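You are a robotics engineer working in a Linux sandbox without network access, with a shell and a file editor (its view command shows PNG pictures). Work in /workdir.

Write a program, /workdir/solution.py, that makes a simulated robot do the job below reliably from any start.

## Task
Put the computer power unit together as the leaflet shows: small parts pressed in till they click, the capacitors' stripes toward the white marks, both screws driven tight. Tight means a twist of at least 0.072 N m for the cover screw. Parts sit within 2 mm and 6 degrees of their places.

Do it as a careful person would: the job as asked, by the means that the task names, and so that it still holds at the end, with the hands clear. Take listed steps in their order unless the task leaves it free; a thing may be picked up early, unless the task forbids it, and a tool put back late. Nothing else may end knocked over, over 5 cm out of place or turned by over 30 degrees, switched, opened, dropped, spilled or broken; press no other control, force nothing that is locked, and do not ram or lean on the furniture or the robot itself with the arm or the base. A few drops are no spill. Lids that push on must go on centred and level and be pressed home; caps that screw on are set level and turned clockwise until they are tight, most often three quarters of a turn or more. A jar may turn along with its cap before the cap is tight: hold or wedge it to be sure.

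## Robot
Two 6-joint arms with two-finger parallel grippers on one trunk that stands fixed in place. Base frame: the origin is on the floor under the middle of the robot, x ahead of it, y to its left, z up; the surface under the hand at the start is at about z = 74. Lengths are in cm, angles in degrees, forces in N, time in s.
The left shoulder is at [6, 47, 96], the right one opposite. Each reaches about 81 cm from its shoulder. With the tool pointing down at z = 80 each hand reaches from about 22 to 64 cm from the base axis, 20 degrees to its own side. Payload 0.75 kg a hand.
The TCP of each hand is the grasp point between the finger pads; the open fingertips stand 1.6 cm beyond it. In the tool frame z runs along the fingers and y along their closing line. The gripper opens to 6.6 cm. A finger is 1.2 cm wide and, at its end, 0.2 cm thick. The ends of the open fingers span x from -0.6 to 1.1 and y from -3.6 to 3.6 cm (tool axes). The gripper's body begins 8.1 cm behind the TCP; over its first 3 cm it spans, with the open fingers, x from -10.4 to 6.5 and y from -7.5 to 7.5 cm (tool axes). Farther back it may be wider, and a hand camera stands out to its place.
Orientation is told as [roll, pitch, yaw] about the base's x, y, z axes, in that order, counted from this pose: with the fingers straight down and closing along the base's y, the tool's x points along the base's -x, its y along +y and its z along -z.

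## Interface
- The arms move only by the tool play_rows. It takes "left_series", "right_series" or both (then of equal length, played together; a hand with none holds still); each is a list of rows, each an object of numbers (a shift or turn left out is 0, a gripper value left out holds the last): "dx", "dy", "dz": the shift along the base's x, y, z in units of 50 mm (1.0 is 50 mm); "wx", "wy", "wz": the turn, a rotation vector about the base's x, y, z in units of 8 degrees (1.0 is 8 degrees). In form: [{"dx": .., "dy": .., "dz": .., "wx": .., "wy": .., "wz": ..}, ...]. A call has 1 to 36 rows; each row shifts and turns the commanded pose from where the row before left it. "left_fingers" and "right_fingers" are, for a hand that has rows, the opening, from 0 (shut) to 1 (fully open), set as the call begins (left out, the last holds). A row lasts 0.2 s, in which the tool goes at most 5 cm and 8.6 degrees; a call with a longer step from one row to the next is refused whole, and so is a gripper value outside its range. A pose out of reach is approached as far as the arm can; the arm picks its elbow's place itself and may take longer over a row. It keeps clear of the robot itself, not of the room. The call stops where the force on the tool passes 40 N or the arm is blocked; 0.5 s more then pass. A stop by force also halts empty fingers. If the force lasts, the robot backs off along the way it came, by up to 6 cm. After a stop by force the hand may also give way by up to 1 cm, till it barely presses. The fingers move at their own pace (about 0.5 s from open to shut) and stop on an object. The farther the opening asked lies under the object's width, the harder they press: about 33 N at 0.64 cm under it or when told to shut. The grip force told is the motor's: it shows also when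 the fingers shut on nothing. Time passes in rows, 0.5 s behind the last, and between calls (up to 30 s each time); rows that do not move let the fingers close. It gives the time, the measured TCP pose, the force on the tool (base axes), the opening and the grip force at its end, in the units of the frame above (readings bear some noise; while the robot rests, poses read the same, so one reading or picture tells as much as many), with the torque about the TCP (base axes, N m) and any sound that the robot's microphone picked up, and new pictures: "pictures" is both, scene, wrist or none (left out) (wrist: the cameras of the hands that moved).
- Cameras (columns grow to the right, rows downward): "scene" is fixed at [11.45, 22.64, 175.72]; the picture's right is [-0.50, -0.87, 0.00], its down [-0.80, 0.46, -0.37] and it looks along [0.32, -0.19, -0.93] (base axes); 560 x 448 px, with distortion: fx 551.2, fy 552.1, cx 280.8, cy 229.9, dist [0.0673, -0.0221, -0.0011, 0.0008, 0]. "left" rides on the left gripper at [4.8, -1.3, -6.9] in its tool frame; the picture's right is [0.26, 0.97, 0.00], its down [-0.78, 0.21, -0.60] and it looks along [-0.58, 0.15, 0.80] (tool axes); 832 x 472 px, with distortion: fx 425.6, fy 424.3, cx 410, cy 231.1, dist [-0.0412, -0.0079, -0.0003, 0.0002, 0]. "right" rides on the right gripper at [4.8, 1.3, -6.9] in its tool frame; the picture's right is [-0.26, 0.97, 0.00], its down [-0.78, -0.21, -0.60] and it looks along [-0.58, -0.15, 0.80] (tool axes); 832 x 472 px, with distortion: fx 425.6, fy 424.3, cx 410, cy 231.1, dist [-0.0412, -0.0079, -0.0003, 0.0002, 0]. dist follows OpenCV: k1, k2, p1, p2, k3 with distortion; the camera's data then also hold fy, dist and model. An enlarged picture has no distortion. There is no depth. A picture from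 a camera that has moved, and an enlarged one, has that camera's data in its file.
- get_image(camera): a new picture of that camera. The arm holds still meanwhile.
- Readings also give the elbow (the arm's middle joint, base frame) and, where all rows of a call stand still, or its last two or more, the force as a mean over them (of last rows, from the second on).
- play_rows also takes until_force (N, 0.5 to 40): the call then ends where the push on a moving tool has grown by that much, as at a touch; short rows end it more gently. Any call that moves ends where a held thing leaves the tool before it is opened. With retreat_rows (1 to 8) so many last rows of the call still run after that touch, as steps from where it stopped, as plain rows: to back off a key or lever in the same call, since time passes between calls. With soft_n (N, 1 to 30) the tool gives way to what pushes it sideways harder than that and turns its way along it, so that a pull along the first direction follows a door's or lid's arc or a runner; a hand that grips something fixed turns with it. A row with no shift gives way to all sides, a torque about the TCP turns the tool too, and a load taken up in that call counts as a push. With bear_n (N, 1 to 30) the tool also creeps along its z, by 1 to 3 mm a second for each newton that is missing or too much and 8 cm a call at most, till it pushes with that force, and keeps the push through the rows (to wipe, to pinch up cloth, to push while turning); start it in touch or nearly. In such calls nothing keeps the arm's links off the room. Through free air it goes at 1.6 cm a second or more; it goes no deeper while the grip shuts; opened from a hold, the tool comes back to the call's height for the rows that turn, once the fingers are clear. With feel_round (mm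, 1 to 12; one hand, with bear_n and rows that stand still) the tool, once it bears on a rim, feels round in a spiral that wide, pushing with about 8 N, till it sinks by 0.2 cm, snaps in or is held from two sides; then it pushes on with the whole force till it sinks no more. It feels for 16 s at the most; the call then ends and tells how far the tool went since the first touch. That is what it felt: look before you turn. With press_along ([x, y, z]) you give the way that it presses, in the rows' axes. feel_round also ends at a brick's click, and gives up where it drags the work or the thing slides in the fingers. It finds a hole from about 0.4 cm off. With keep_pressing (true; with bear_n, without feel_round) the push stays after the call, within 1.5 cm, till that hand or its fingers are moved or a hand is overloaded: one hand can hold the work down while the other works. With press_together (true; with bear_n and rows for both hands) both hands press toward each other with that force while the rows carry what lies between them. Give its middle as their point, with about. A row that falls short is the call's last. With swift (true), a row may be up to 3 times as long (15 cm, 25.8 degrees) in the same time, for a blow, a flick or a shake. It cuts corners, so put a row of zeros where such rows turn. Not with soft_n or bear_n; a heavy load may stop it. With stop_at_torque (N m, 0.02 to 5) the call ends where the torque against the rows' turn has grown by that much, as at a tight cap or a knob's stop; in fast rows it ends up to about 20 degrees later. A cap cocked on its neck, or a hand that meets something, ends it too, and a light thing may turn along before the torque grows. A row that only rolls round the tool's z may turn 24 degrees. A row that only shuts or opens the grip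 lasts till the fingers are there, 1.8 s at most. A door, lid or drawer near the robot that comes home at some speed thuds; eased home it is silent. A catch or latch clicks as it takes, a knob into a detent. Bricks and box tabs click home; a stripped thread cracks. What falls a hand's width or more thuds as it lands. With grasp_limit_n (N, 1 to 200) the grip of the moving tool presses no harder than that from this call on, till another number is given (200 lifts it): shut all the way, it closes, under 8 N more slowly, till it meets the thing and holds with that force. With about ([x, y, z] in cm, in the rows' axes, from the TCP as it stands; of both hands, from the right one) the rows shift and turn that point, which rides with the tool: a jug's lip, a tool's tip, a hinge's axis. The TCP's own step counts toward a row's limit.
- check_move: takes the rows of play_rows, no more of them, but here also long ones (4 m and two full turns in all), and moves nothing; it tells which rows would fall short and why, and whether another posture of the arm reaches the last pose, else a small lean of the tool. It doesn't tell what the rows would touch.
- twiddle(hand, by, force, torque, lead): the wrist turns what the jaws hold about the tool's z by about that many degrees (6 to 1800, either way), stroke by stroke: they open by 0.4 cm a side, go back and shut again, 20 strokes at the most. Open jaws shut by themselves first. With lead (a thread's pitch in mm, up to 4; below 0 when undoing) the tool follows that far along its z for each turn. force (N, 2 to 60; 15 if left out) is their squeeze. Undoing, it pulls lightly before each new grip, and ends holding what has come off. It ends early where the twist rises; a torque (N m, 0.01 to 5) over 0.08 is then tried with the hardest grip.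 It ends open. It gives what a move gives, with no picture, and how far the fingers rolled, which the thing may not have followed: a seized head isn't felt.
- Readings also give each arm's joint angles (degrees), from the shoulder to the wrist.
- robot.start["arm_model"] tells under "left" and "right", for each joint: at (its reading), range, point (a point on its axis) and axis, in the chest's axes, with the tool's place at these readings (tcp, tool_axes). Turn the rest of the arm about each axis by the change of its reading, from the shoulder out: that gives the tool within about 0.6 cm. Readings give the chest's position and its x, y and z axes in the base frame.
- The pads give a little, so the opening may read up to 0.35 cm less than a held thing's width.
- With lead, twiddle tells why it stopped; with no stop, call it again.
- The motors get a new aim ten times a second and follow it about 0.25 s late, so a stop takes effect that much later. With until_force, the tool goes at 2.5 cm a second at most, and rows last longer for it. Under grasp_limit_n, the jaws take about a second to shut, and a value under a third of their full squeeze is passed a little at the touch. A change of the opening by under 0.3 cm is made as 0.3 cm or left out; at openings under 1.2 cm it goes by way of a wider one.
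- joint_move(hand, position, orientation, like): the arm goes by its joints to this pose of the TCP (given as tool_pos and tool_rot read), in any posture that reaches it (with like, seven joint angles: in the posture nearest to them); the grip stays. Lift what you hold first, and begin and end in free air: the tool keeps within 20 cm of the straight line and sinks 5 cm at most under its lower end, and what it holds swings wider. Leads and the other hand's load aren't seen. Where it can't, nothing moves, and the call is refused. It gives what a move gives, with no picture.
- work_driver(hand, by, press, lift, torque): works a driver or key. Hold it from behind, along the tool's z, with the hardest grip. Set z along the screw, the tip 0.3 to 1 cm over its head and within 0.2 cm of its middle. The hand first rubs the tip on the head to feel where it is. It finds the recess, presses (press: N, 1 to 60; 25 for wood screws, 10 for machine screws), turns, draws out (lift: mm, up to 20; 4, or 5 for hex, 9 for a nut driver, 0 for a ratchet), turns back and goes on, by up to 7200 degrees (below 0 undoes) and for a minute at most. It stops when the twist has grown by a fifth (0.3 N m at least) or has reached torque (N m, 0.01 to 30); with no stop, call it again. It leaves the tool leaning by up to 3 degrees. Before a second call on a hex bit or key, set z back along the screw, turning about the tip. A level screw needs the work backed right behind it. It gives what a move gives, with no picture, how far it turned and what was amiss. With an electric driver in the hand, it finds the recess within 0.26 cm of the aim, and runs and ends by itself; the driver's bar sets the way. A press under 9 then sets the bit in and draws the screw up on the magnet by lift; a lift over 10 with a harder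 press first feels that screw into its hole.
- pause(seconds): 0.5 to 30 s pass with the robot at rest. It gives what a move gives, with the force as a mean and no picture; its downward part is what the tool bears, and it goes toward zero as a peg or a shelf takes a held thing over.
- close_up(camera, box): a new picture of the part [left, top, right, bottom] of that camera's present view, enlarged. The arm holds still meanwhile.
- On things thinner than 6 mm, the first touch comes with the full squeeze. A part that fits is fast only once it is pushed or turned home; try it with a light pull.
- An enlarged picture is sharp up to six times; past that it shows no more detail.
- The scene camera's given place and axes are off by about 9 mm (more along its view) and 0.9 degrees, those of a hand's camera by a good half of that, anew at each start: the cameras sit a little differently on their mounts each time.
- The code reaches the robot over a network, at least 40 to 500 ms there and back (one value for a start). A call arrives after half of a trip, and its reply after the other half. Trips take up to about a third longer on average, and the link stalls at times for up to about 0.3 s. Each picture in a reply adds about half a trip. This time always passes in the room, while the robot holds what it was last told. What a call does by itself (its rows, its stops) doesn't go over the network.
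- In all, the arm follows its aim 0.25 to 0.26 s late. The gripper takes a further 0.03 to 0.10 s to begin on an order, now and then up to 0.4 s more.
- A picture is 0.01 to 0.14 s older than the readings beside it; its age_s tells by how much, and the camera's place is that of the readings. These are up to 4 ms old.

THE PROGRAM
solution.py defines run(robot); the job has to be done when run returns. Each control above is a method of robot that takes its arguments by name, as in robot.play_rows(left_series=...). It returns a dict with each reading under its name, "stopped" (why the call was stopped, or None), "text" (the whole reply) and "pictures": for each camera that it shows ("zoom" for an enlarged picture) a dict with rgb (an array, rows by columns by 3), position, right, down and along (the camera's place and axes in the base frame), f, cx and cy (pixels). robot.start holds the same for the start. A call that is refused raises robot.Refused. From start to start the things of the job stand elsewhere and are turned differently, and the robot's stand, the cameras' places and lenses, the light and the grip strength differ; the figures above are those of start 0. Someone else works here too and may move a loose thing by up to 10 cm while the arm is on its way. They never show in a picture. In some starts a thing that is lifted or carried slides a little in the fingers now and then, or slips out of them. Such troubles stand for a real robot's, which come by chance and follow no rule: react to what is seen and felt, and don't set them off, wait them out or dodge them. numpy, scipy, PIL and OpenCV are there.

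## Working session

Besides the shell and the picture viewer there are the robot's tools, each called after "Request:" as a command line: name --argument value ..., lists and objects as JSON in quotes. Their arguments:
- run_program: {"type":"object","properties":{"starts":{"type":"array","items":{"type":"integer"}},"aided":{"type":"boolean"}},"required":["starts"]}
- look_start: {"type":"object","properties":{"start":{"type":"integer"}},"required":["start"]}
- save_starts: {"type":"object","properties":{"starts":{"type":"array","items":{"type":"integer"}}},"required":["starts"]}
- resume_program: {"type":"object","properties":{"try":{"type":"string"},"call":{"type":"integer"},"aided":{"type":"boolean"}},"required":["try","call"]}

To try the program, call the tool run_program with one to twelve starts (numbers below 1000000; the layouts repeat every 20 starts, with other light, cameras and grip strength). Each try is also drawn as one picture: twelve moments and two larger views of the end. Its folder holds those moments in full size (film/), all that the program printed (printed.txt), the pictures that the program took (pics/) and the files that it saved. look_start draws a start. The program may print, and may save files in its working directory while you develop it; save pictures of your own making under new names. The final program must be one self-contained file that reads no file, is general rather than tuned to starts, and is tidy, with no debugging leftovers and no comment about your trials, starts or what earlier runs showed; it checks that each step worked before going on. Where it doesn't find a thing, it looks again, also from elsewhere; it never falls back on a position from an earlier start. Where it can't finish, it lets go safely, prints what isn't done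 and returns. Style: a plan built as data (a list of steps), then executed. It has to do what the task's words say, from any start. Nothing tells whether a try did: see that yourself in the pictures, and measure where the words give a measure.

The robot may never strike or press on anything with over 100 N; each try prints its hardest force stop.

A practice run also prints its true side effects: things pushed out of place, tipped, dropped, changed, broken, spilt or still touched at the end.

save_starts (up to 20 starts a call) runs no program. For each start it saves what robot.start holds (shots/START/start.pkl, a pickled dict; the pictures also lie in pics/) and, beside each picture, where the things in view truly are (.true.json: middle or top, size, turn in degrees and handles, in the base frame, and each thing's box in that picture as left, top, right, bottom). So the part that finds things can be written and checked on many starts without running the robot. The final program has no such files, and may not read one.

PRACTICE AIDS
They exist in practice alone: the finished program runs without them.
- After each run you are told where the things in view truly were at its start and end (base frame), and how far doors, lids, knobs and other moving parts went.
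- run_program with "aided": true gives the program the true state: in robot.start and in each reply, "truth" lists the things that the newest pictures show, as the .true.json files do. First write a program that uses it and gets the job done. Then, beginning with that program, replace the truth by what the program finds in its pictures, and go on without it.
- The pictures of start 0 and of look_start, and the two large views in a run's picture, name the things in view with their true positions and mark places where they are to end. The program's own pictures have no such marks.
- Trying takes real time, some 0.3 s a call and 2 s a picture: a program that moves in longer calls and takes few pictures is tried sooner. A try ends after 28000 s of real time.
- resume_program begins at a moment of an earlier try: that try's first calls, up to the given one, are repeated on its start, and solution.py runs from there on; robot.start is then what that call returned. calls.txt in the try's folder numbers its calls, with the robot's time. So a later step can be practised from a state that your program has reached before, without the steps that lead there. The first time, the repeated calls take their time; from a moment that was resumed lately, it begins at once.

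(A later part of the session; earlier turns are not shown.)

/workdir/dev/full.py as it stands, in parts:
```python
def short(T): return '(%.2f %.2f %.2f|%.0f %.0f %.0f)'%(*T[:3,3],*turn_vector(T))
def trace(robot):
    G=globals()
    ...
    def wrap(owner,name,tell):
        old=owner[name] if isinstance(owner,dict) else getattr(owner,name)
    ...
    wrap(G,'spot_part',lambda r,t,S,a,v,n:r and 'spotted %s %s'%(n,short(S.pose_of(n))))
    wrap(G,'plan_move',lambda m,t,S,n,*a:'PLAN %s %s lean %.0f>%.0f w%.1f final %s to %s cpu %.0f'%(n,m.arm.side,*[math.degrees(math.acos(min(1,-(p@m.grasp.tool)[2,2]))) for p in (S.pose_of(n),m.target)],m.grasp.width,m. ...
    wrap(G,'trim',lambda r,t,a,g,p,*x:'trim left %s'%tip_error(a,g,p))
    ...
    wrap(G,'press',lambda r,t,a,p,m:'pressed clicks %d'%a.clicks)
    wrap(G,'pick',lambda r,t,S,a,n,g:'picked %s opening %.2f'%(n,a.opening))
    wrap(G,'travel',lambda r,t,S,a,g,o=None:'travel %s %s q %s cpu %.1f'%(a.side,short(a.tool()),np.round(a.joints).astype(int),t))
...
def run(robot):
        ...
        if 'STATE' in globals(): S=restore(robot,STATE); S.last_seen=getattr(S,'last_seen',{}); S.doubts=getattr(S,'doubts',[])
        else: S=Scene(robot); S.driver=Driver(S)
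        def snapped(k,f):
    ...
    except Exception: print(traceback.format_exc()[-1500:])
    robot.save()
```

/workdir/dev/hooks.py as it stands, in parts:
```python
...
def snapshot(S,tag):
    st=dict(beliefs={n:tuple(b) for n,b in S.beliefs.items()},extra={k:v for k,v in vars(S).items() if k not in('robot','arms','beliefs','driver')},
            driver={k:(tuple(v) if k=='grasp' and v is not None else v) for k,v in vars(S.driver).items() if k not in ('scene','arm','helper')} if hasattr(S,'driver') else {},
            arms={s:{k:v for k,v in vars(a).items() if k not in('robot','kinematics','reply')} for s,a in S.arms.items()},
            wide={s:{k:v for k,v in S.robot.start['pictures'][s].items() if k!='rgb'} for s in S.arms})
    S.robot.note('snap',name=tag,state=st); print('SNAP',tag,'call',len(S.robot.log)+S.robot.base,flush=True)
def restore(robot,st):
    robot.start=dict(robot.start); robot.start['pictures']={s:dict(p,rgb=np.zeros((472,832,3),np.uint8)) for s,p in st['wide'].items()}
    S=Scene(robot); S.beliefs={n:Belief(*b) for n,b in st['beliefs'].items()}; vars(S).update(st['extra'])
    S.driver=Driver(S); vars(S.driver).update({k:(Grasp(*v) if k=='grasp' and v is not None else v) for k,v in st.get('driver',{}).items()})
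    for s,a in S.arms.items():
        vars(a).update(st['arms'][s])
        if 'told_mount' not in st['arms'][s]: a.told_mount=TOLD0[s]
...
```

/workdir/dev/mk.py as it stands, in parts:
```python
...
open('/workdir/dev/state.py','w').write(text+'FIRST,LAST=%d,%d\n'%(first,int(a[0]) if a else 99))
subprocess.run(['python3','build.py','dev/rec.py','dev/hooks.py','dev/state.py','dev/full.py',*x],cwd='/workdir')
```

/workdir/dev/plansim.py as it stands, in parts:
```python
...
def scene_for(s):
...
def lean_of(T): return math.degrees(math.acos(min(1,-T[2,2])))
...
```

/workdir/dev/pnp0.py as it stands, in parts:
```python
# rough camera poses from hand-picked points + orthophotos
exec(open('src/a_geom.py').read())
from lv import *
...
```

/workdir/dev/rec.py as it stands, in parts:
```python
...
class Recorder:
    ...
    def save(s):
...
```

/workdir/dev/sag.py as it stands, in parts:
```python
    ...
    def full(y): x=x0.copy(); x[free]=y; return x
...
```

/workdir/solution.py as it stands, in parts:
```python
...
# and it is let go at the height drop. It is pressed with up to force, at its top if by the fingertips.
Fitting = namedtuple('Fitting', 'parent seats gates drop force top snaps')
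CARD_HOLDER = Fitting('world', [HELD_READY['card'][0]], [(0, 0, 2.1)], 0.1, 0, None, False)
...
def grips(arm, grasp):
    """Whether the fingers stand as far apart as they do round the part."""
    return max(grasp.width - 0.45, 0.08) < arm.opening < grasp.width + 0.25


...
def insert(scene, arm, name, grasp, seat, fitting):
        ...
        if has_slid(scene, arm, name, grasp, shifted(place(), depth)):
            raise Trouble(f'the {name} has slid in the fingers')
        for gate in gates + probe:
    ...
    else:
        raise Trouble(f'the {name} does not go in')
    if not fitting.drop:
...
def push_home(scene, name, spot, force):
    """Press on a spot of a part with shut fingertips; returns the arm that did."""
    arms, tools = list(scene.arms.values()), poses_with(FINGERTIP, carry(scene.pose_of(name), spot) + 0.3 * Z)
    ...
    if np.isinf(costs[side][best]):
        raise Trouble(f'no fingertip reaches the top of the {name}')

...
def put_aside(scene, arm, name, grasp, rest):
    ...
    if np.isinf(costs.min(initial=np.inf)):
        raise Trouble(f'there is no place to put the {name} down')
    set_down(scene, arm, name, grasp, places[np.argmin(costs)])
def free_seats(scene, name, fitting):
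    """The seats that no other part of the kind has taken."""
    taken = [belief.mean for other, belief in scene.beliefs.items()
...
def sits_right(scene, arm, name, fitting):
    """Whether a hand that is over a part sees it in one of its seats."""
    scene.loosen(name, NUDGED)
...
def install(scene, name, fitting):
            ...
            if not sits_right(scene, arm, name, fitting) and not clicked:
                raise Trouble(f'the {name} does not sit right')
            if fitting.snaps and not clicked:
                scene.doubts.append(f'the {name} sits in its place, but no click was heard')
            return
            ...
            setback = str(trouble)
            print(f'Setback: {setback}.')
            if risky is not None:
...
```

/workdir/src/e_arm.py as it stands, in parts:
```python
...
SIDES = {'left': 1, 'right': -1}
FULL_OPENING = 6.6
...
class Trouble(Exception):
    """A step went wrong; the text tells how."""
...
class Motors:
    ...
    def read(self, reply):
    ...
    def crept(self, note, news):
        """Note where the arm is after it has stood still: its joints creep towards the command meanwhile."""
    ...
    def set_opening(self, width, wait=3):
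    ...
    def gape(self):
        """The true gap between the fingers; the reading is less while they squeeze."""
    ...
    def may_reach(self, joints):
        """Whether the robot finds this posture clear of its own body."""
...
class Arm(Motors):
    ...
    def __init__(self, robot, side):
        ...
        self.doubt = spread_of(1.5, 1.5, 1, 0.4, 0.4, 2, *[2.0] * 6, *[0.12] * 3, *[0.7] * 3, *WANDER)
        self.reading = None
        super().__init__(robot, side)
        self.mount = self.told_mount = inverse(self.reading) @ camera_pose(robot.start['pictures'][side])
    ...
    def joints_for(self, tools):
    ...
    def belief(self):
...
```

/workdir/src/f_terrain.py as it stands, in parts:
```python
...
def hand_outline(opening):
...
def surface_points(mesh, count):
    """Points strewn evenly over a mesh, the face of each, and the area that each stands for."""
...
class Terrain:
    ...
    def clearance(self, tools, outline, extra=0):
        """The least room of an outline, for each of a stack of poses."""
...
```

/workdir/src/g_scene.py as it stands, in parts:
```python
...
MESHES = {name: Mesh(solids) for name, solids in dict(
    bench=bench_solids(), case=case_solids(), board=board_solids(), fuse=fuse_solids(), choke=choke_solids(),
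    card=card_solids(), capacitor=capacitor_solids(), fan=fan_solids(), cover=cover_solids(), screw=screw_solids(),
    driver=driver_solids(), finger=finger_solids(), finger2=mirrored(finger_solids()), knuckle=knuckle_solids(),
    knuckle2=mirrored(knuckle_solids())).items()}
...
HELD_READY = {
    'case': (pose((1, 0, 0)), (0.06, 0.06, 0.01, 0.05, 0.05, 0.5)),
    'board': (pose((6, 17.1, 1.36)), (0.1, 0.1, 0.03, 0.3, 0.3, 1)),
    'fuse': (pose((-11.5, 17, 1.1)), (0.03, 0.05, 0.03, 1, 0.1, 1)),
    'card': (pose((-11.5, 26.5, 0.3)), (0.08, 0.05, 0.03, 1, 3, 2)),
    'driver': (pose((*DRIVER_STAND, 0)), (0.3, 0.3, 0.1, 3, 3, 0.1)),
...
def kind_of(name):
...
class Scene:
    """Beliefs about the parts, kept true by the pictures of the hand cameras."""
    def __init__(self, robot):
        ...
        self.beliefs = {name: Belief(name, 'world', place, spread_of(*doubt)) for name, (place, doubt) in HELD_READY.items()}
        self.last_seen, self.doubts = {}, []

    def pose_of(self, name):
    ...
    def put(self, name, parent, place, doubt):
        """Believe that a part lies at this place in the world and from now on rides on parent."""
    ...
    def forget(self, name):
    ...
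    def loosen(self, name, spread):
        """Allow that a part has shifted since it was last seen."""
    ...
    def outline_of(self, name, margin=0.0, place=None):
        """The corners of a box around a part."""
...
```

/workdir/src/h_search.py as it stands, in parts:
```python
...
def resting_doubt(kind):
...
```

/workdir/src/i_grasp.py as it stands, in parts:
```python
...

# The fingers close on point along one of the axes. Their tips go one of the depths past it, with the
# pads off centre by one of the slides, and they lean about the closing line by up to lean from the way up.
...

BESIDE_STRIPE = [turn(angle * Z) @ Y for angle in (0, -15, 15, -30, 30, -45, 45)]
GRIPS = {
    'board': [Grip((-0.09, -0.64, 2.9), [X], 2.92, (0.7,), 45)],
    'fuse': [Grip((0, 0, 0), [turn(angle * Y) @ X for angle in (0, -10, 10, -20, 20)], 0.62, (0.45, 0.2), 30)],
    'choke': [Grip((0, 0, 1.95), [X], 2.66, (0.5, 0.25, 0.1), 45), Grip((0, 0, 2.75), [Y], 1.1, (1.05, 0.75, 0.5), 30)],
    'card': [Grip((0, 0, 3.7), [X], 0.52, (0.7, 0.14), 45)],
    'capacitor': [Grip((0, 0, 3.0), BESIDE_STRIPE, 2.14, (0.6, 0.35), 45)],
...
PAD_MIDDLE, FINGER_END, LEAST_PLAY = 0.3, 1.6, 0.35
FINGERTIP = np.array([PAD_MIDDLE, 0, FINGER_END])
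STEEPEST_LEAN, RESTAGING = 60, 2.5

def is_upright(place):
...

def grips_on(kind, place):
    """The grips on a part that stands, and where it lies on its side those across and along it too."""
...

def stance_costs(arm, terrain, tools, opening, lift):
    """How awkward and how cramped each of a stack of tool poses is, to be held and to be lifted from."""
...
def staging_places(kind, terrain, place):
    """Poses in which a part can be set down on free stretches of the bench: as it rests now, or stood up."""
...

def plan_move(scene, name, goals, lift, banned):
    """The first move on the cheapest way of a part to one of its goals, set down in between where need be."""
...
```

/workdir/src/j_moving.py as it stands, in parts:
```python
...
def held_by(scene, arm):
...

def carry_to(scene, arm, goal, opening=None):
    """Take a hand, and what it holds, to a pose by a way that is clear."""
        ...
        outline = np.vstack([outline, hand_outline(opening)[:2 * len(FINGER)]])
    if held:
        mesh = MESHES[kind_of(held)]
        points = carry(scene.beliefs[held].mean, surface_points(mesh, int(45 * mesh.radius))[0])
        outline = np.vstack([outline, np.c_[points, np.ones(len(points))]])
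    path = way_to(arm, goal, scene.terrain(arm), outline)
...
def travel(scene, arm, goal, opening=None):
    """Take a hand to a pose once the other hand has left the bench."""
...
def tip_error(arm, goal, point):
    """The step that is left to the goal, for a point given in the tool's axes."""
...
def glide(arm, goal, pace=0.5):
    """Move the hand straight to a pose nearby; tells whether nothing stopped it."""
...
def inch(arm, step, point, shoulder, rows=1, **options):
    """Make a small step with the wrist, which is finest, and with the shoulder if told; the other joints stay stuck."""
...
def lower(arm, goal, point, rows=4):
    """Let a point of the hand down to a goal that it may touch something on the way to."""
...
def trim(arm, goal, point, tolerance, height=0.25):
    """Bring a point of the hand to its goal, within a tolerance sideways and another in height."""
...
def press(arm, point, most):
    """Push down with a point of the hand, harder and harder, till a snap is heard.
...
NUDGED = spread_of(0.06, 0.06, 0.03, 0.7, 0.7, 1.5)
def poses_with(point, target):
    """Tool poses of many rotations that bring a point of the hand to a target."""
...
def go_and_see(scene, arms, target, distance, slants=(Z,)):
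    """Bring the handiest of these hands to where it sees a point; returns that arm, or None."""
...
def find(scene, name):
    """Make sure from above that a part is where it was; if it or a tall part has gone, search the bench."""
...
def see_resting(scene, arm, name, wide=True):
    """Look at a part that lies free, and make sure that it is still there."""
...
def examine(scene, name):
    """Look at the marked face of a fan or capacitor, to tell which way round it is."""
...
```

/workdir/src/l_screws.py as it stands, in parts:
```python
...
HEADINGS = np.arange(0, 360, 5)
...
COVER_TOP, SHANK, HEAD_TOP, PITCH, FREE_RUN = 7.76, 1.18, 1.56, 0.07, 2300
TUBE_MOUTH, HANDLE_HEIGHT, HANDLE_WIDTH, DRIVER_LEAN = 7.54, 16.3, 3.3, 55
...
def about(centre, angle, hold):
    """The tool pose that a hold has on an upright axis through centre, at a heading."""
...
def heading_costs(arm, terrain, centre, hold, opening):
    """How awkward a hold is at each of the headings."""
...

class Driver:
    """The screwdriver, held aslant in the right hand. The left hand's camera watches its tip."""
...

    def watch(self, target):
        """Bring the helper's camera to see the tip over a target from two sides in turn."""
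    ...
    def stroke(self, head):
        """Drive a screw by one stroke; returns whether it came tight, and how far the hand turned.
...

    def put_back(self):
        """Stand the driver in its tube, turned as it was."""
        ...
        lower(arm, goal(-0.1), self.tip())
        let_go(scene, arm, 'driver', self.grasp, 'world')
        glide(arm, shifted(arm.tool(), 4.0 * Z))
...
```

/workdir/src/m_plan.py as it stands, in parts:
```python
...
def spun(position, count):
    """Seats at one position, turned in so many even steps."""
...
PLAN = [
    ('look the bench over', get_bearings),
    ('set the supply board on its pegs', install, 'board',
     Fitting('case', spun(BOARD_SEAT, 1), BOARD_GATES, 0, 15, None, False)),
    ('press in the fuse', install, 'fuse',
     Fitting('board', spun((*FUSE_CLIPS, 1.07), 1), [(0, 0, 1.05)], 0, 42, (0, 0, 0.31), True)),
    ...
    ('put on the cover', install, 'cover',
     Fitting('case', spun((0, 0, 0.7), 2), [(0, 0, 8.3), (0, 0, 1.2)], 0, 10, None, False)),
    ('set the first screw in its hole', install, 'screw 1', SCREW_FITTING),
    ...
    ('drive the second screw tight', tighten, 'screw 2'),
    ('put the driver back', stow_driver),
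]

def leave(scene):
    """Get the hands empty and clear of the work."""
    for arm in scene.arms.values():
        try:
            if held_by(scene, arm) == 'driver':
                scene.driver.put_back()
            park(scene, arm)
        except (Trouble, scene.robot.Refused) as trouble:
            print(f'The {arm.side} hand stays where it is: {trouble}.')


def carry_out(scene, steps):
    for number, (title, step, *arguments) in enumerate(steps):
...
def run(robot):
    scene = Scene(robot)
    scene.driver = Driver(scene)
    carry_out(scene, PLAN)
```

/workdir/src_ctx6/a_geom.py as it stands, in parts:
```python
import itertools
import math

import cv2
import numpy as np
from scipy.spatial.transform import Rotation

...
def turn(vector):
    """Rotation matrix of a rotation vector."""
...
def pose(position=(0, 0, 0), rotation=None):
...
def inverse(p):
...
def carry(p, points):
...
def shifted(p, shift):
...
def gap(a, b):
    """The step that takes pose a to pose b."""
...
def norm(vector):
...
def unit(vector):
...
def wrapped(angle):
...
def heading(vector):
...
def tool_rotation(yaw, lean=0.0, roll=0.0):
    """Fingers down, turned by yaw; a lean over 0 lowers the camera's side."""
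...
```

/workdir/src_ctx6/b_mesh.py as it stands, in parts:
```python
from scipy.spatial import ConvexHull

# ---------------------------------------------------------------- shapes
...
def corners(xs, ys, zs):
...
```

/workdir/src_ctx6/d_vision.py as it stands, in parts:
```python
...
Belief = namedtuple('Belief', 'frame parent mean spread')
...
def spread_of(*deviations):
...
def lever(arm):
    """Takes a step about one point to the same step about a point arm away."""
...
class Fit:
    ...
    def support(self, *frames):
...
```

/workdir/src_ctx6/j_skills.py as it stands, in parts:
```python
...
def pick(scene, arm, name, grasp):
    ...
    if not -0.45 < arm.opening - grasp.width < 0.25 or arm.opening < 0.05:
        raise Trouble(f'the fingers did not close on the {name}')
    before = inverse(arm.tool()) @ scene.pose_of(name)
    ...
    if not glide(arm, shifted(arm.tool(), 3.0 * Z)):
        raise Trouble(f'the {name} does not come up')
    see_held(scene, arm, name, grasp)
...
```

```bash
cd /workdir && export OMP_NUM_THREADS=1 OPENBLAS_NUM_THREADS=1 && cat > /tmp/ed.py <<'EOF'
def sub(f,a,b,n=1):
    f='/workdir/'+f; s=open(f).read(); assert s.count(a)>=1,(f,a); open(f,'w').write(s.replace(a,b) if n==0 else s.replace(a,b,n))
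def between(f,a,b,new):
    f='/workdir/'+f; s=open(f).read(); i=s.index(a); j=s.index(b,i) if b else len(s); open(f,'w').write(s[:i]+new+s[j:])
EOF
cp /tmp/ed.py dev/ed.py && python3 - <<'EOF'
exec(open('/workdir/dev/ed.py').read())
f='src/i_grasp.py'
between(f,"# The fingers close on point","BESIDE_STRIPE",'''# The fingers close on point along one of the axes, or turned from it by one of the skews about the way up.
# Their tips go one of the depths past it, with the pads off centre by one of the slides, and they lean
# about the closing line by up to lean. They need a span between them, and end up a width apart.
Grip = namedtuple('Grip', 'point axes width depths lean slides up skews', defaults=((0.0,), Z, (0,)))
Grasp = namedtuple('Grasp', 'tool point axis width span cost')
Move = namedtuple('Move', 'arm grasp target final')

''')
between(f,"def grips_on","def stance_costs",'''def grips_on(kind, place, rough):
    """The grips on a part. One that lies can also be taken across and along, or roughly across."""
    grips, mesh, up = GRIPS[kind], MESHES[kind], place[2, :3]
    if is_upright(place):
        return grips
    across, along = unit(np.cross(up, Z)), unit(Z - up * up[2])
    top = grips[0]._replace(axes=[across], width=np.ptp(mesh.points @ across), lean=STEEPEST_LEAN, up=up)
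    if not rough:
        return [*grips, top, top._replace(point=mesh.middle, axes=[along], width=np.ptp(mesh.points @ along))]
    points = [top.point] + [(0, 0, 2.0), (0, 0, 1.0)] * (kind == 'capacitor')
    rolled = [turn(angle * along) @ across for angle in range(-20, 21, 10)]
    return [top._replace(point=point, axes=rolled, depths=(0.35, 0.15), skews=range(-36, 37, 12)) for point in points]


def grasps_of(kind, place, rough=False):
    """Poses of the tool in a part's own axes."""
    grasps = []
    for grip in grips_on(kind, place, rough):
        leans = np.arange(-grip.lean, grip.lean + 1, 7.5)
        for axis, lean, sign, skew in itertools.product(grip.axes, leans, (1, -1), grip.skews):
            side, along = sign * axis, turn(lean * axis) @ unit(axis * (axis @ grip.up) - grip.up)
            rotation = turn(skew * grip.up) @ np.c_[np.cross(side, along), side, along]
            span = grip.width + MESHES[kind].radius * abs(skew) / 72
            for (rank, depth), slide in itertools.product(enumerate(grip.depths), grip.slides):
                tool = pose(grip.point - rotation @ (FINGERTIP + (slide, 0, -depth)), rotation)
                cost = 0.3 * rank + abs(slide) + (skew / 20)**2
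                grasps.append(Grasp(tool, np.array(grip.point), side, grip.width, span, cost))
    return grasps


def grasp_costs(arm, terrain, places, grasps, lift):
    """How awkward each grasp is for a part at each of these places; infinite where it cannot be."""
    tools = places[:, None] @ np.array([grasp.tool for grasp in grasps])
    leans = np.degrees(np.arccos(np.clip(-tools[..., 2, 2], -1, 1)))
    cost = (leans / 45)**4 + (leans / 60)**2 + (tools[..., 2, 1] / 0.4)**2
    cost[(leans > STEEPEST_LEAN + 5) | (np.abs(tools[..., 2, 1]) > 0.4)] = np.inf
    for tool in arm.failed_poses:
        cost[(np.abs(tools - tool)[..., :3].max((-1, -2)) < 0.1) & (np.abs(tools - tool)[..., 3].max(-1) < 1.5)] += 3
    spans = np.array([grasp.span for grasp in grasps]) + np.zeros(cost.shape)
    for span in np.unique(spans):
        rows, columns = np.nonzero(np.isfinite(cost) & (spans == span))
        for first in range(0, len(rows), 2000):
            mine = rows[first:first + 2000], columns[first:first + 2000]
            cost[mine] += stance_costs(arm, terrain, tools[mine], min(span + 2 * LEAST_PLAY, FULL_OPENING), lift)
    return cost


''')
between(f,"def plan_move",None,'''def costs_for_both(scene, places, grasps, lift=3.0, **changes):
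    """The costs of grasps for the left arm and, in further columns, for the right one."""
    return np.hstack([grasp_costs(arm, scene.terrain(arm, **changes), places, grasps, lift) for arm in scene.arms.values()])


def cheapest_move(scene, here, grasps, targets, ways, finals):
    """The cheapest of some ways, by target and grasp, that keeps the arm off the robot's body; None if there is none."""
    for _ in range(150):
        row, column = np.unravel_index(np.argmin(ways), ways.shape)
        arm, grasp = list(scene.arms.values())[column // len(grasps)], grasps[column % len(grasps)]
        if np.isinf(ways[row, column]):
            break
        if not arm.may_reach(arm.joints_for(here @ grasp.tool)):
            ways[:, column] = np.inf
        elif not arm.may_reach(arm.joints_for(targets[row] @ grasp.tool)):
            ways[row, column] = np.inf
        else:
            return Move(arm, grasp, targets[row], row < finals)
    return None


def plan_move(scene, name, goals, lift):
    """The first move on the cheapest way of a part to one of its goals, set down in between where need be."""
    def onward(place):
        return 0 if is_upright(place) or kind in ('screw', 'card') else np.inf

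    kind, here = kind_of(name), scene.pose_of(name)
    grasps = grasps_of(kind, here)
    taking = np.tile([grasp.cost for grasp in grasps], len(SIDES))
    start = costs_for_both(scene, here[None], grasps)[0] + taking
    ends = costs_for_both(scene, goals, grasps, lift, without=[name], added=[(MESHES[kind], goals[0])])
    targets, ways = goals, start + ends + onward(here)
    if start.min() > CRAMPED and not is_upright(here):
        return None
    if ways.min() > start.min() + ends.min() + RESTAGING:
        places = staging_places(kind, scene.terrain(scene.arms['left'], [name]), here)
        stops = costs_for_both(scene, places, grasps, without=[name])
        stops += 0.01 * np.linalg.norm(places[:, :3, 3] - here[:3, 3], axis=1)[:, None]
        again = stops + taking + RESTAGING
        rest = direct = (again + ends.min(0)).min(1) + [onward(place) for place in places]
        for _ in range(2):
            rest = np.minimum(direct, (again + (stops + rest[:, None]).min(0, initial=np.inf)).min(1))
        targets, ways = np.vstack([goals, places]), np.vstack([ways, start + stops + rest[:, None]])
    return cheapest_move(scene, here, grasps, targets, ways, len(goals))


def plan_fetch(scene, name):
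    """The easiest way just to take a part up."""
    here = scene.pose_of(name)
    grasps = grasps_of(kind_of(name), here) + grasps_of(kind_of(name), here, True)
    ways = costs_for_both(scene, here[None], grasps) + np.tile([grasp.cost for grasp in grasps], len(SIDES))
    move = cheapest_move(scene, here, grasps, [here], ways, 0)
    if move is None:
        raise Trouble(f'no hand can take the {name}')
    return move


def handiness(scene, name, places):
    """For each place, the cost of the easiest square grasp on a part there once the unit is shut."""
    shut = [(MESHES['cover'], scene.pose_of('case') @ pose(COVER_SEAT))]
    return np.array([costs_for_both(scene, place[None], grasps_of(kind_of(name), place), without=[name], added=shut).min()
                     for place in places])
''')
sub(f,"STEEPEST_LEAN, RESTAGING = 60, 2.5","STEEPEST_LEAN, RESTAGING, CRAMPED = 60, 2.5, 5.0\nCOVER_SEAT = (0, 0, 0.7)")
sub('src/e_arm.py',"        self.reading = None\n","        self.reading, self.failed_poses = None, []\n")
sub('src/m_plan.py',"spun((0, 0, 0.7), 2)","spun(COVER_SEAT, 2)")
EOF
cat > src/k_handling.py <<'EOF'
# ---------------------------------------------------------------- handling

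# A part rides on parent at one of the seats. Its foot goes in by way of the gates, which are shifts from the seat,
# and it is let go at the height drop. It is pressed with up to force, at its top if by the fingertips.
Fitting = namedtuple('Fitting', 'parent seats gates drop force top snaps')
CARD_HOLDER = Fitting('world', [HELD_READY['card'][0]], [(0, 0, 2.1)], 0.1, 0, None, False)
PROBES = [(0, 0, 0), (0, 0, 0), (0.1, 0, 0), (-0.1, 0, 0), (0, 0.1, 0), (0, -0.1, 0)]


class Hold:
    """A part in a hand, from taking it up to letting it go."""

    def __init__(self, scene, arm, name, grasp):
        self.scene, self.arm, self.name, self.grasp = scene, arm, name, grasp
        self.rest, self.pinch = scene.pose_of(name), carry(inverse(grasp.tool), grasp.point)

    def in_hand(self):
        return self.scene.beliefs[self.name].mean

    def tool_for(self, place, shift=(0, 0, 0)):
        """The pose of the hand that brings the part to a place."""
        return shifted(place, shift) @ inverse(self.in_hand())

    def as_held(self):
        """The grasp as it has turned out."""
        return self.grasp._replace(tool=inverse(self.in_hand()), span=self.arm.gape())

    def grips(self):
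        """Whether the fingers stand as far apart as they do round the part."""
        return max(self.grasp.width - 0.45, 0.08) < self.arm.opening < self.grasp.span + 0.25

    def doubt(self, in_hand, scale):
        """How far the part may have shifted between the fingers, and turned about where they pinch it."""
        to_origin = lever(in_hand[:3, 3] - self.pinch)
        return to_origin @ spread_of(*(scale * np.array([0.08, 0.03, 0.08, 0.7, 3.0, 0.7]))) @ to_origin.T

    def widest_opening(self, tool):
        """How far the fingers can open round the part without touching what stands next to it."""
        terrain, span = self.scene.terrain(self.arm), self.grasp.span
        for play in np.arange(0.65 + 0.15 * span, LEAST_PLAY, -0.1):
            outline = hand_outline(min(span + 2 * play, FULL_OPENING))
            if terrain.clearance(tool[None], outline - np.outer(outline[:, 3] == 0, (0, 0, 0.16, 0)), 1)[0] > 0:
                return min(span + 2 * play, FULL_OPENING)
        return min(span + 2 * LEAST_PLAY, FULL_OPENING)

    def see(self, around=(), wide=False):
        """Look at the part together with what lies around its goal."""
        if not self.grips():
            raise Trouble(f'the {self.name} has slipped')
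        self.scene.loosen(self.name, self.doubt(self.in_hand(), 0.7))
        self.scene.look(self.arm, np.vstack([self.scene.outline_of(self.name, 0.5), *around]), wide, self.name)

    def pick(self):
        """Take the part and lift it clear of its place."""
        scene, arm, name, grasp, pinch = self.scene, self.arm, self.name, self.grasp, self.pinch

        def goal(height):
            return shifted(scene.pose_of(name) @ grasp.tool, height * Z)

        opening = self.widest_opening(goal(0))
        travel(scene, arm, goal(3.5), opening)
        see_resting(scene, arm, name)
        glide(arm, goal(1.4))
        trim(arm, goal(1.1), pinch, 0.15, 0.45)
        see_resting(scene, arm, name, False)
        trim(arm, goal(-tip_error(arm, goal(0), pinch)[2]), pinch, 0.08)
        trim(arm, goal(0), pinch, 0.1, 0.12)
        arm.set_opening(0.0, 5)
        if not self.grips():
            arm.set_opening(opening, 4)
            glide(arm, goal(3.5))
            raise Trouble(f'the fingers did not close on the {name}')
        before = inverse(arm.tool()) @ scene.pose_of(name)
        squared = 1.0 if arm.opening < grasp.width + 0.15 else 0.4
        rotation = turn(squared * np.degrees(np.cross(before[:3, :3] @ grasp.axis, Y))) @ before[:3, :3]
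        in_hand = pose(carry(before, grasp.point) * (1, 0, 1) - rotation @ grasp.point, rotation)
        scene.beliefs[name] = Belief(name, arm.side, in_hand, self.doubt(in_hand, 1 + 4 * (grasp.span - grasp.width)))
        scene.hold = self
        if not glide(arm, shifted(arm.tool(), 3.0 * Z)):
            raise Trouble(f'the {name} does not come up')
        self.see()

    def let_go(self, parent):
        """Open the fingers where the part now rests, and raise them clear of it."""
        self.scene.put(self.name, parent, self.scene.pose_of(self.name), (0.1, 0.1, 0.1, 2, 2, 2))
        self.scene.hold = None
        self.arm.set_opening(self.widest_opening(self.arm.tool()), 4)
        glide(self.arm, shifted(self.arm.tool(), 3.0 * Z))

    def set_down(self, place):
        """Rest the part on the bench."""
        scene, arm, name, pinch = self.scene, self.arm, self.name, self.pinch
        travel(scene, arm, self.tool_for(place, 2.0 * Z))
        self.see(wide=True)
        glide(arm, self.tool_for(place, 0.7 * Z))
        trim(arm, self.tool_for(place, 0.5 * Z), pinch, 0.3, 0.3)
        inch(arm, tip_error(arm, self.tool_for(place, -0.15 * Z), pinch) * (0, 0, 1, 1, 1, 1), pinch, True, 4, touching=True)
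        self.let_go('world')
        scene.put(name, 'world', shifted(place, (scene.pose_of(name) - place)[:3, 3] * (1, 1, 0)), resting_doubt(kind_of(name)))
        see_resting(scene, arm, name)

    def has_slid(self, place):
        """Whether the part sits so askew in the fingers that the hand has no room to bring it to a place."""
        slide = gap(self.grasp.tool @ pose(self.pinch), self.as_held().tool @ pose(self.pinch))
        if norm(slide[:3]) < 0.25 and norm(slide[3:]) < 6:
            return False
        return np.isinf(grasp_costs(self.arm, self.scene.terrain(self.arm), place[None], [self.as_held()], 1.0)[0, 0])

    def insert(self, seat, fitting):
        """Take the part through its gates, lower it onto its seat, press it and let go."""
        scene, arm, name = self.scene, self.arm, self.name

        def place():
            return scene.pose_of(fitting.parent) @ seat

        def goal(shift):
            return self.tool_for(place(), shift)

        def look(wide=False):
            self.see([scene.outline_of(name, 1.5, place())], wide)
            return self.in_hand()[:3, 3]

        gates, depth = np.array(fitting.gates), fitting.drop * Z
        travel(scene, arm, goal(gates[0] + 1.5 * Z))
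        foot = look(True)
        for probe in PROBES:
            if self.has_slid(shifted(place(), depth)):
                raise Trouble(f'the {name} has slid in the fingers')
            for gate in gates + probe:
                glide(arm, goal(gate))
                trim(arm, goal(gate), foot, 0.15)
                foot = look()
                trim(arm, goal(gate), foot, 0.05, 0.25)
            if gate[2] - fitting.drop > 2:
                glide(arm, goal(depth + 0.9 * Z), 0.3)
                trim(arm, goal(depth + 0.7 * Z), foot, 0.1, 0.3)
            lower(arm, goal(depth + probe), foot, 6)
            foot = look()
            miss = gap(place(), scene.pose_of(name))
            if norm(miss[:2]) < 0.3 and miss[2] < min(gate[2] - 0.5, fitting.drop + 0.8):
                break
            gates = gates[-1:]
        else:
            raise Trouble(f'the {name} does not go in')
        if not fitting.drop:
            press(arm, self.pinch, fitting.force)
        self.let_go(fitting.parent)
        if fitting.drop:
            scene.put(name, fitting.parent, place(), (0.1, 0.1, 0.3, 1, 1, 1))

    def put_aside(self):
        """Put the part on a free spot where it is easily taken again, or note that it has slipped out."""
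        scene, arm, name = self.scene, self.arm, self.name
        arm.set_opening(0.0)
        if arm.opening < 0.08:
            scene.forget(name)
            scene.hold = None
            return
        self.grasp = self.as_held()._replace(width=arm.gape())
        if name == 'card' and is_upright(self.rest):
            self.insert(CARD_HOLDER.seats[0], CARD_HOLDER)
            return
        places = staging_places(kind_of(name), scene.terrain(arm), self.rest)
        costs = grasp_costs(arm, scene.terrain(arm), places, [self.grasp], 3.0)[:, 0]
        costs += 0.03 * np.linalg.norm(places[:, :3, 3] - arm.tool()[:3, 3], axis=1)
        best = np.argsort(costs)[:24]
        costs = costs[best] + np.minimum(handiness(scene, name, places[best]), 10)
        if np.isinf(costs.min(initial=np.inf)):
            raise Trouble(f'there is no place to put the {name} down')
        self.set_down(places[best[np.argmin(costs)]])


def push_home(scene, name, spot, force):
    """Press on a spot of a part with shut fingertips; returns the arm that did."""
    arms, tools = list(scene.arms.values()), poses_with(FINGERTIP, carry(scene.pose_of(name), spot) + 0.3 * Z)
    leans = np.degrees(np.arccos(-tools[:, 2, 2]))
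    costs = [stance_costs(arm, scene.terrain(arm), tools, 0.0, 3.0) + (leans / 25)**2 for arm in arms]
    side, best = np.unravel_index(np.argmin(costs), np.shape(costs))
    if np.isinf(costs[side][best]):
        raise Trouble(f'no fingertip reaches the top of the {name}')

    def goal(height):
        return poses_with(FINGERTIP, carry(scene.pose_of(name), spot) + height * Z)[best]

    arm = arms[side]
    travel(scene, arm, goal(2.0), 2.5)
    see_resting(scene, arm, name)
    arm.set_opening(0.0)
    glide(arm, goal(0.7))
    trim(arm, goal(0.5), FINGERTIP, 0.12, 0.3)
    lower(arm, goal(-0.1), FINGERTIP)
    press(arm, FINGERTIP, force)
    glide(arm, goal(3.0))
    arm.set_opening(3.0)
    return arm


def free_seats(scene, name, fitting):
    """The seats that no other part of the kind has taken."""
    taken = [belief.mean for other, belief in scene.beliefs.items()
             if other != name and kind_of(other) == kind_of(name) and belief.parent == fitting.parent]
    return np.array([seat for seat in fitting.seats if all(norm((seat - place)[:2, 3]) > 1 for place in taken)])


def sits_right(scene, arm, name, fitting):
    """Whether a hand that is over a part sees it in one of its seats."""
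    scene.loosen(name, NUDGED)
    seen = scene.look(arm, scene.outline_of(name, 2.0), True, name).support(name)[0] > 0.4
    misses = [gap(seat, scene.beliefs[name].mean) for seat in fitting.seats]
    return seen and any(norm(miss[:2]) < 0.2 and miss[2] < 0.35 and norm(miss[3:5]) < 5 and abs(miss[5]) < 8 for miss in misses)


def clicks_heard(scene):
    return sum(arm.clicks for arm in scene.arms.values())


def persist(scene, attempt, *arguments):
    """Repeat an attempt till it tells that it is done; after a setback, empty the hand and start over."""
    setback = 'it takes too many moves'
    for _ in range(16):
        try:
            if scene.hold:
                scene.hold.put_aside()
            if attempt(scene, *arguments):
                return
        except Trouble as trouble:
            setback = str(trouble)
            print(f'Setback: {setback}.')
    raise Trouble(setback)


def take_up(scene, name, move):
    hold = Hold(scene, move.arm, name, move.grasp)
    with shunning(move.arm, hold.rest @ move.grasp.tool):
        hold.pick()
    return hold


@contextlib.contextmanager
def shunning(arm, tool):
    """If what is done here goes wrong, other poses of the hand are preferred from now on."""
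    try:
        yield
    except Trouble:
        arm.failed_poses.append(tool)
        raise


def free_up(scene, name):
    """Move a part that would be hard to take once the unit is shut; tells whether it lies well."""
    if name not in scene.beliefs:
        find(scene, name)
    if handiness(scene, name, [scene.pose_of(name)])[0] < CRAMPED:
        return True
    find(scene, name)
    take_up(scene, name, plan_fetch(scene, name))
    return False


def install(scene, name, fitting):
    """Move a part to its seat, or to the bench where one grasp cannot do it; tells whether it is seated."""
    find(scene, name)
    if kind_of(name) in ('fan', 'capacitor'):
        examine(scene, name)
    goals = pose(fitting.drop * Z) @ scene.pose_of(fitting.parent) @ free_seats(scene, name, fitting)
    move = plan_move(scene, name, goals, fitting.gates[0][2] + 1.5 - fitting.drop)
    if move is None:
        take_up(scene, name, plan_fetch(scene, name))
        return False
    seat = inverse(scene.pose_of(fitting.parent)) @ shifted(move.target, -fitting.drop * Z)
    hold, clicks = take_up(scene, name, move), clicks_heard(scene)
    with shunning(move.arm, move.target @ move.grasp.tool):
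        if not move.final:
            hold.set_down(move.target)
            return False
        hold.insert(seat, fitting)
    arm = push_home(scene, name, fitting.top, fitting.force) if fitting.top and clicks_heard(scene) == clicks else move.arm
    clicked = clicks_heard(scene) > clicks
    if not sits_right(scene, arm, name, fitting) and not clicked:
        raise Trouble(f'the {name} does not sit right')
    if fitting.snaps and not clicked:
        scene.doubts.append(f'the {name} sits in its place, but no click was heard')
    return True
EOF
python3 - <<'EOF'
exec(open('/workdir/dev/ed.py').read())
sub('src/a_geom.py',"import itertools\nimport math\n","import contextlib\nimport itertools\nimport math\nfrom collections import namedtuple\n")
sub('src/a_geom.py',"from scipy.spatial.transform","from scipy.spatial import ConvexHull\nfrom scipy.spatial.transform")
sub('src/g_scene.py',"self.last_seen, self.doubts = {}, []","self.last_seen, self.doubts, self.hold = {}, [], None")
EOF
grep -n "import" src/b_mesh.py src/d_vision.py src/c_models.py; grep -n "held_by" src/*.py
```

```text
src/b_mesh.py:1:from scipy.spatial import ConvexHull
src/d_vision.py:1:from collections import namedtuple
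src/j_moving.py:20:def held_by(scene, arm):
src/j_moving.py:26:    outline, held = hand_outline(arm.opening), held_by(scene, arm)
src/l_screws.py:104:        return held_by(self.scene, self.arm) == 'driver'
src/m_plan.py:45:            if held_by(scene, arm) == 'driver':
```

```bash
cd /workdir && export OMP_NUM_THREADS=1 OPENBLAS_NUM_THREADS=1 && python3 - <<'EOF'
exec(open('/workdir/dev/ed.py').read())
for f in ('src/b_mesh.py','src/d_vision.py'):
    s=open(f).read().split('\n',1)[1].lstrip('\n'); open(f,'w').write(s)
f='src/j_moving.py'
between(f,"def held_by","def carry_to","")
sub(f,"""    outline, held = hand_outline(arm.opening), held_by(scene, arm)
""","""    outline, hold = hand_outline(arm.opening), scene.hold
""")
sub(f,"""    if held:
        mesh = MESHES[kind_of(held)]
        points = carry(scene.beliefs[held].mean, surface_points(mesh, int(45 * mesh.radius))[0])
""","""    if hold and hold.arm is arm:
        mesh = MESHES[kind_of(hold.name)]
        points = carry(hold.in_hand(), surface_points(mesh, int(45 * mesh.radius))[0])
""")
f='src/l_screws.py'
between(f,"class Driver:","    def watch",'''class Driver(Hold):
    """The screwdriver, held aslant in the right hand. The left hand's camera watches its tip."""

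    def __init__(self, scene, angle):
        """Take the driver from its tube, at a heading that is a given one to within quarter turns, or at any."""
        arm, handle = scene.arms['right'], HANDLE_HEIGHT * Z
        scene.loosen('driver', spread_of(0.2, 0.2, 0.05, 1.5, 1.5, 0))
        if go_and_see(scene, [arm], carry(scene.pose_of('driver'), handle), 24, [Z - Y, Z - X]):
            scene.look(arm, scene.outline_of('driver', 2.0), True, 'driver')
        hold, place = pose(handle, tool_rotation(0, DRIVER_LEAN)) @ pose(-0.2 * X), scene.pose_of('driver')
        costs = heading_costs(arm, scene.terrain(arm), place[:3, 3], hold, 5.0)
        if angle is not None:
            costs += (wrapped(4 * (HEADINGS - angle)) / 8)**2
        self.helper, self.taken_at = scene.arms['left'], HEADINGS[np.argmin(costs)]
        tool = about((0, 0, 0), self.taken_at - heading(place[:3, 0]), hold)
        super().__init__(scene, arm, 'driver', Grasp(tool, handle, tool[:3, 1], HANDLE_WIDTH, HANDLE_WIDTH, 0))
        self.pick()

    def tip(self):
        return self.in_hand()[:3, 3]

    def hold(self):
        """The tool pose that stands the driver upright on the origin."""
        up = self.in_hand()[:3, 2]
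        across = unit(Y - up * up[1])
        rotation = np.array([np.cross(across, up), across, up])
        return pose(-rotation @ self.tip(), rotation)

    def look(self, target, shift, wide=False):
        """Look at the tip and a target under it, allowing that the driver has shifted so much in the hand."""
        scene, arm = self.scene, self.arm
        arm.crept(arm.read, scene.robot.pause(seconds=0.5))
        if not self.grips():
            raise Trouble('the driver has slipped')
        scene.loosen('driver', self.doubt(self.in_hand(), shift) + spread_of(0.03, 0.03, 0.03, 0.1, 0.1, 0.1))
        around = np.vstack([target + corners(*[(-1.5, 1.5)] * 3), scene.pose_of('driver')[:3, 3] + 3 * Z])
        scene.look(self.helper, around, wide, 'driver')

''')
sub(f,"    def put_back(self):","    def put_aside(self):")
between(f,"        let_go(scene, arm, 'driver'",None,'''        self.let_go('world')
        glide(arm, shifted(arm.tool(), 4.0 * Z))


def tighten(scene, name):
    """Drive a screw till its twist rises.

    The bit takes the cross only every quarter turn. Where a stroke is shorter than that, the driver
    is taken anew, so that the next stroke goes on where the last one ended.
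    """
    angle = None

    def attempt(scene):
        nonlocal angle
        driver = scene.hold or Driver(scene, angle)
        for _ in range(4):
            tight, span = driver.stroke(lambda: carry(scene.pose_of(name), HEAD_TOP * Z))
            if tight or span < 100:
                break
        angle = driver.taken_at + span - 10
        return tight

    persist(scene, attempt)
''')
f='src/k_handling.py'
sub(f,"""    for _ in range(16):
        try:
            if scene.hold:
""","""    for count in range(16):
        try:
            if scene.hold and count:
""")
sub(f,"def take_up(","""def hands_empty(scene):
    return scene.hold is None


def take_up(""")
f='src/m_plan.py'
s=open(f).read().replace(', install, ',', persist, install, ')
s=s.replace("""    ('look the bench over', get_bearings),
""","""    ('look the bench over', get_bearings),
    ('have the first screw within reach', persist, free_up, 'screw 1'),
    ('have the second screw within reach', persist, free_up, 'screw 2'),
""").replace("('put the driver back', stow_driver)","('put the driver back', persist, hands_empty)").replace("    scene = Scene(robot)\n    scene.driver = Driver(scene)\n    carry_out(scene, PLAN)","    carry_out(Scene(robot), PLAN)")
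open(f,'w').write(s)
between(f,"def leave","def carry_out",'''def leave(scene):
    """Get the hands empty and clear of the work."""
    for step, argument in [(persist, hands_empty)] + [(park, arm) for arm in scene.arms.values()]:
        try:
            step(scene, argument)
        except (Trouble, scene.robot.Refused) as trouble:
            print(f'The hands are not clear: {trouble}.')


''')
# dev
f='dev/hooks.py'
sub(f,"if k not in('robot','arms','beliefs','driver')},","if k not in('robot','arms','beliefs','hold')},")
between(f,"            driver={","            arms={","            hold={k:(tuple(v) if k=='grasp' else v) for k,v in vars(S.hold).items() if k not in ('scene','arm','helper')} if S.hold else None,\n")
between(f,"    S.driver=","    for s,a in S.arms.items():\n        vars","""    if st.get('hold'):
        S.hold=Driver.__new__(Driver); vars(S.hold).update({k:(Grasp(*v) if k=='grasp' else v) for k,v in st['hold'].items()},scene=S,arm=S.arms['right'],helper=S.arms['left'])
""")
sub(f,"; print('SNAP',tag,'call',len(S.robot.log)+S.robot.base,flush=True)","; print('SNAP',tag,'call',len(S.robot.log)+S.robot.base)")
f='dev/full.py'
sub(f,"def trace(robot):","""import builtins
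TRACE=[]
def print(*a,**k):
    t=' '.join(map(str,a)); TRACE.append(t)
    if not t.startswith(('  [','SNAP','Done')): builtins.print(t[:1500 if 'Traceback' in t else 110],flush=True)
def trace(robot):""")
sub(f,"    robot.save()","    robot.save(); open('trace.txt','w').write('\\n'.join(TRACE)+'\\n')")
sub(f,"S=Scene(robot); S.driver=Driver(S)","S=Scene(robot)")
sub(f,"wrap(G,'pick',lambda r,t,S,a,n,g:'picked %s opening %.2f'%(n,a.opening))","wrap(Hold,'pick',lambda r,t,H:'picked %s opening %.2f'%(H.name,H.arm.opening))\n    wrap(G,'plan_fetch',lambda m,t,S,n:'FETCH %s %s %s w%.1f span %.1f'%(n,m.arm.side,short(S.pose_of(n)@m.grasp.tool),m.grasp.width,m.grasp.span))")
sub(f,"lambda m,t,S,n,*a:'PLAN","lambda m,t,S,n,*a:m and 'PLAN")
EOF
cat > dev/plansim_main.py <<'EOF'
if __name__=='__main__':
  for s in eval(sys.argv[1]):
    np.random.seed(s)
    S,W=scene_for(s); out='== %d %s'%(s,W[:2])
    def fetch(name):
        m=plan_fetch(S,name); H=Hold(S,m.arm,name,m.grasp); S.beliefs[name]=Belief(name,m.arm.side,inverse(m.grasp.tool),np.eye(6))
        m.arm.opening=m.grasp.width; m.arm.set_opening=lambda *a:0
        H.set_down=lambda p:S.put(name,'world',p,[.1]*6); t0=H.rest@m.grasp.tool; H.put_aside()
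        return ' fetch%s%.0f/%.1f>%s'%(m.arm.side[0].upper(),lean_of(t0),m.grasp.span-m.grasp.width,np.round(S.pose_of(name)[:2,3]))
    for title,step,*args in PLAN:
        if step is not persist or args[0] not in (install,free_up): continue
        name=args[1]
        if name not in S.beliefs: out+=f' | {name} ?'; continue
        if args[0] is free_up:
            if handiness(S,name,[S.pose_of(name)])[0]>=CRAMPED: out+=' | '+name+fetch(name)
            continue
        F=args[2]; out+=f' | {name[:3]+name[-1]}'
        for it in range(5):
            here=S.pose_of(name); seats=free_seats(S,name,F); goals=pose(F.drop*Z)@S.pose_of(F.parent)@seats; t=time.time()
            m=plan_move(S,name,goals,F.gates[0][2]+1.5-F.drop)
            if m is None:
                try: out+=fetch(name); continue
                except Trouble as e: out+=' FAIL '+str(e); break
            c0=grasp_costs(m.arm,S.terrain(m.arm),here[None],[m.grasp],3)[0,0]; c1=grasp_costs(m.arm,S.terrain(m.arm,[name]),m.target[None],[m.grasp],3)[0,0]
            out+=' %s%.0f>%.0f'%(m.arm.side[0].upper(),lean_of(here@m.grasp.tool),lean_of(m.target@m.grasp.tool))+('(%.0f,%.0f)'%(c0,c1) if max(c0,c1)>3.5 else '')
            if m.final: break
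            S.put(name,'world',m.target,[.1]*6)
        else: out+=' LOOP'
        S.put(name,F.parent,shifted(m.target,-F.drop*Z) if m and m.final else S.pose_of(F.parent)@seats[0],[.1]*6)
    print(out,flush=True)
EOF
python3 - <<'EOF'
s=open('/workdir/dev/plansim.py').read().split("if __name__")[0]+open('/workdir/dev/plansim_main.py').read(); open('/workdir/dev/plansim.py','w').write(s)
EOF
rm dev/plansim_main.py; head -5 src/b_mesh.py src/d_vision.py; (timeout 500 python3 dev/plansim.py "[14,4,2]" > /tmp/p1.txt 2>&1 & timeout 500 python3 dev/plansim.py "[10,15,17]" > /tmp/p2.txt 2>&1; wait); cat /tmp/p1.txt /tmp/p2.txt
```

```text
==> src/b_mesh.py <==
# ---------------------------------------------------------------- shapes
# A solid is (vertices, triangles, paint). A paint is a colour and whether it
# looks alike in every light, which bare metal does not.

PAINTS = {

==> src/d_vision.py <==
# ---------------------------------------------------------------- seeing
# Things are found by drawing their meshes as a camera should see them and moving
# them until the drawn edges lie on the edges in the picture.

# A mesh that rides on the pose named frame; a blind one only hides what is behind it.
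== 14 [32.5  5.5] | screw 1 fetchL7/0.0>[ 6. 26.] | screw 2 fetchR10/0.3>[ -4. -16.] | boad L0>0 | fuse L10>10 | choe L0>0 L45>49 L8>8 | card L0>0 | cap1 fetchL0/0.0>[ 4. 25.] L38>52 L0>0 | cap2 L0>0 L45>45 L0>0 | fann L0>0 | covr R15>15 | scr1 L38>42 | scr2 R0>0 R45>35
== 4 [42.5  5.5] | boad L0>0 | fuse L0>0 | choe L0>0 L45>49 L8>8 | card L0>0 | cap1 L45>45 L8>8 | cap2 fetchL25/0.0>[-3. 24.] L38>52 L0>0 | fann L15>15 | covr R30>30 | scr1 R7>7 R45>35 | scr2 L38>42
== 2 [37.5  0.5] | screw 1 fetchR8/0.4>[-12. -17.] | screw 2 fetchL7/0.0>[-9. 17.] | boad L0>0 | fuse L0>0 | choe L0>0 L45>49 L8>8 | card L0>0 | cap1 fetchL18/0.4>[-8. 20.] L0>0 L45>45 L8>8 | cap2 L45>45 L0>0 | fann L23>23 | covr R8>8 | scr1 R8>8 R45>35 | scr2 L0>0 L38>42
== 10 [42.5  5.5] | screw 2 fetchR25/0.0>[-12. -15.] | boad L0>0 | fuse L0>0 | choe L45>49(4,2) L8>8 | card L0>0 | cap1 R15>15 R45>45 L8>8 | cap2 fetchL30/0.8>[-11.  24.] L8>8 L45>45 L0>0 | fann L15>15 | covr R30>30 | scr1 L22>22 L45>35 | scr2 R0>0 R38>42
== 15 [42.5  0.5] | boad L8>8 | fuse L0>0 | choe L0>0 L45>49 L8>8 | card L0>0 | cap1 L45>45 L15>15 | cap2 FAIL no hand can take the capacitor 2 | fann L30>30 | covr R15>15 | scr1 L38>42(4,2) | scr2 R7>7 R38>42
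== 17 [47.5  0.5] | screw 2 fetchR38/0.3>[-11. -16.] | boad L23>23 | fuse L0>0 | choe L38>56 L8>8 | card L15>15 | cap1 L47>45(4,2) L23>23 | cap2 L8>8 L45>45 L23>23 | fann L0>0 R8>8 | covr R30>30 | scr1 R0>0 R45>35 | scr2 R45>35
```

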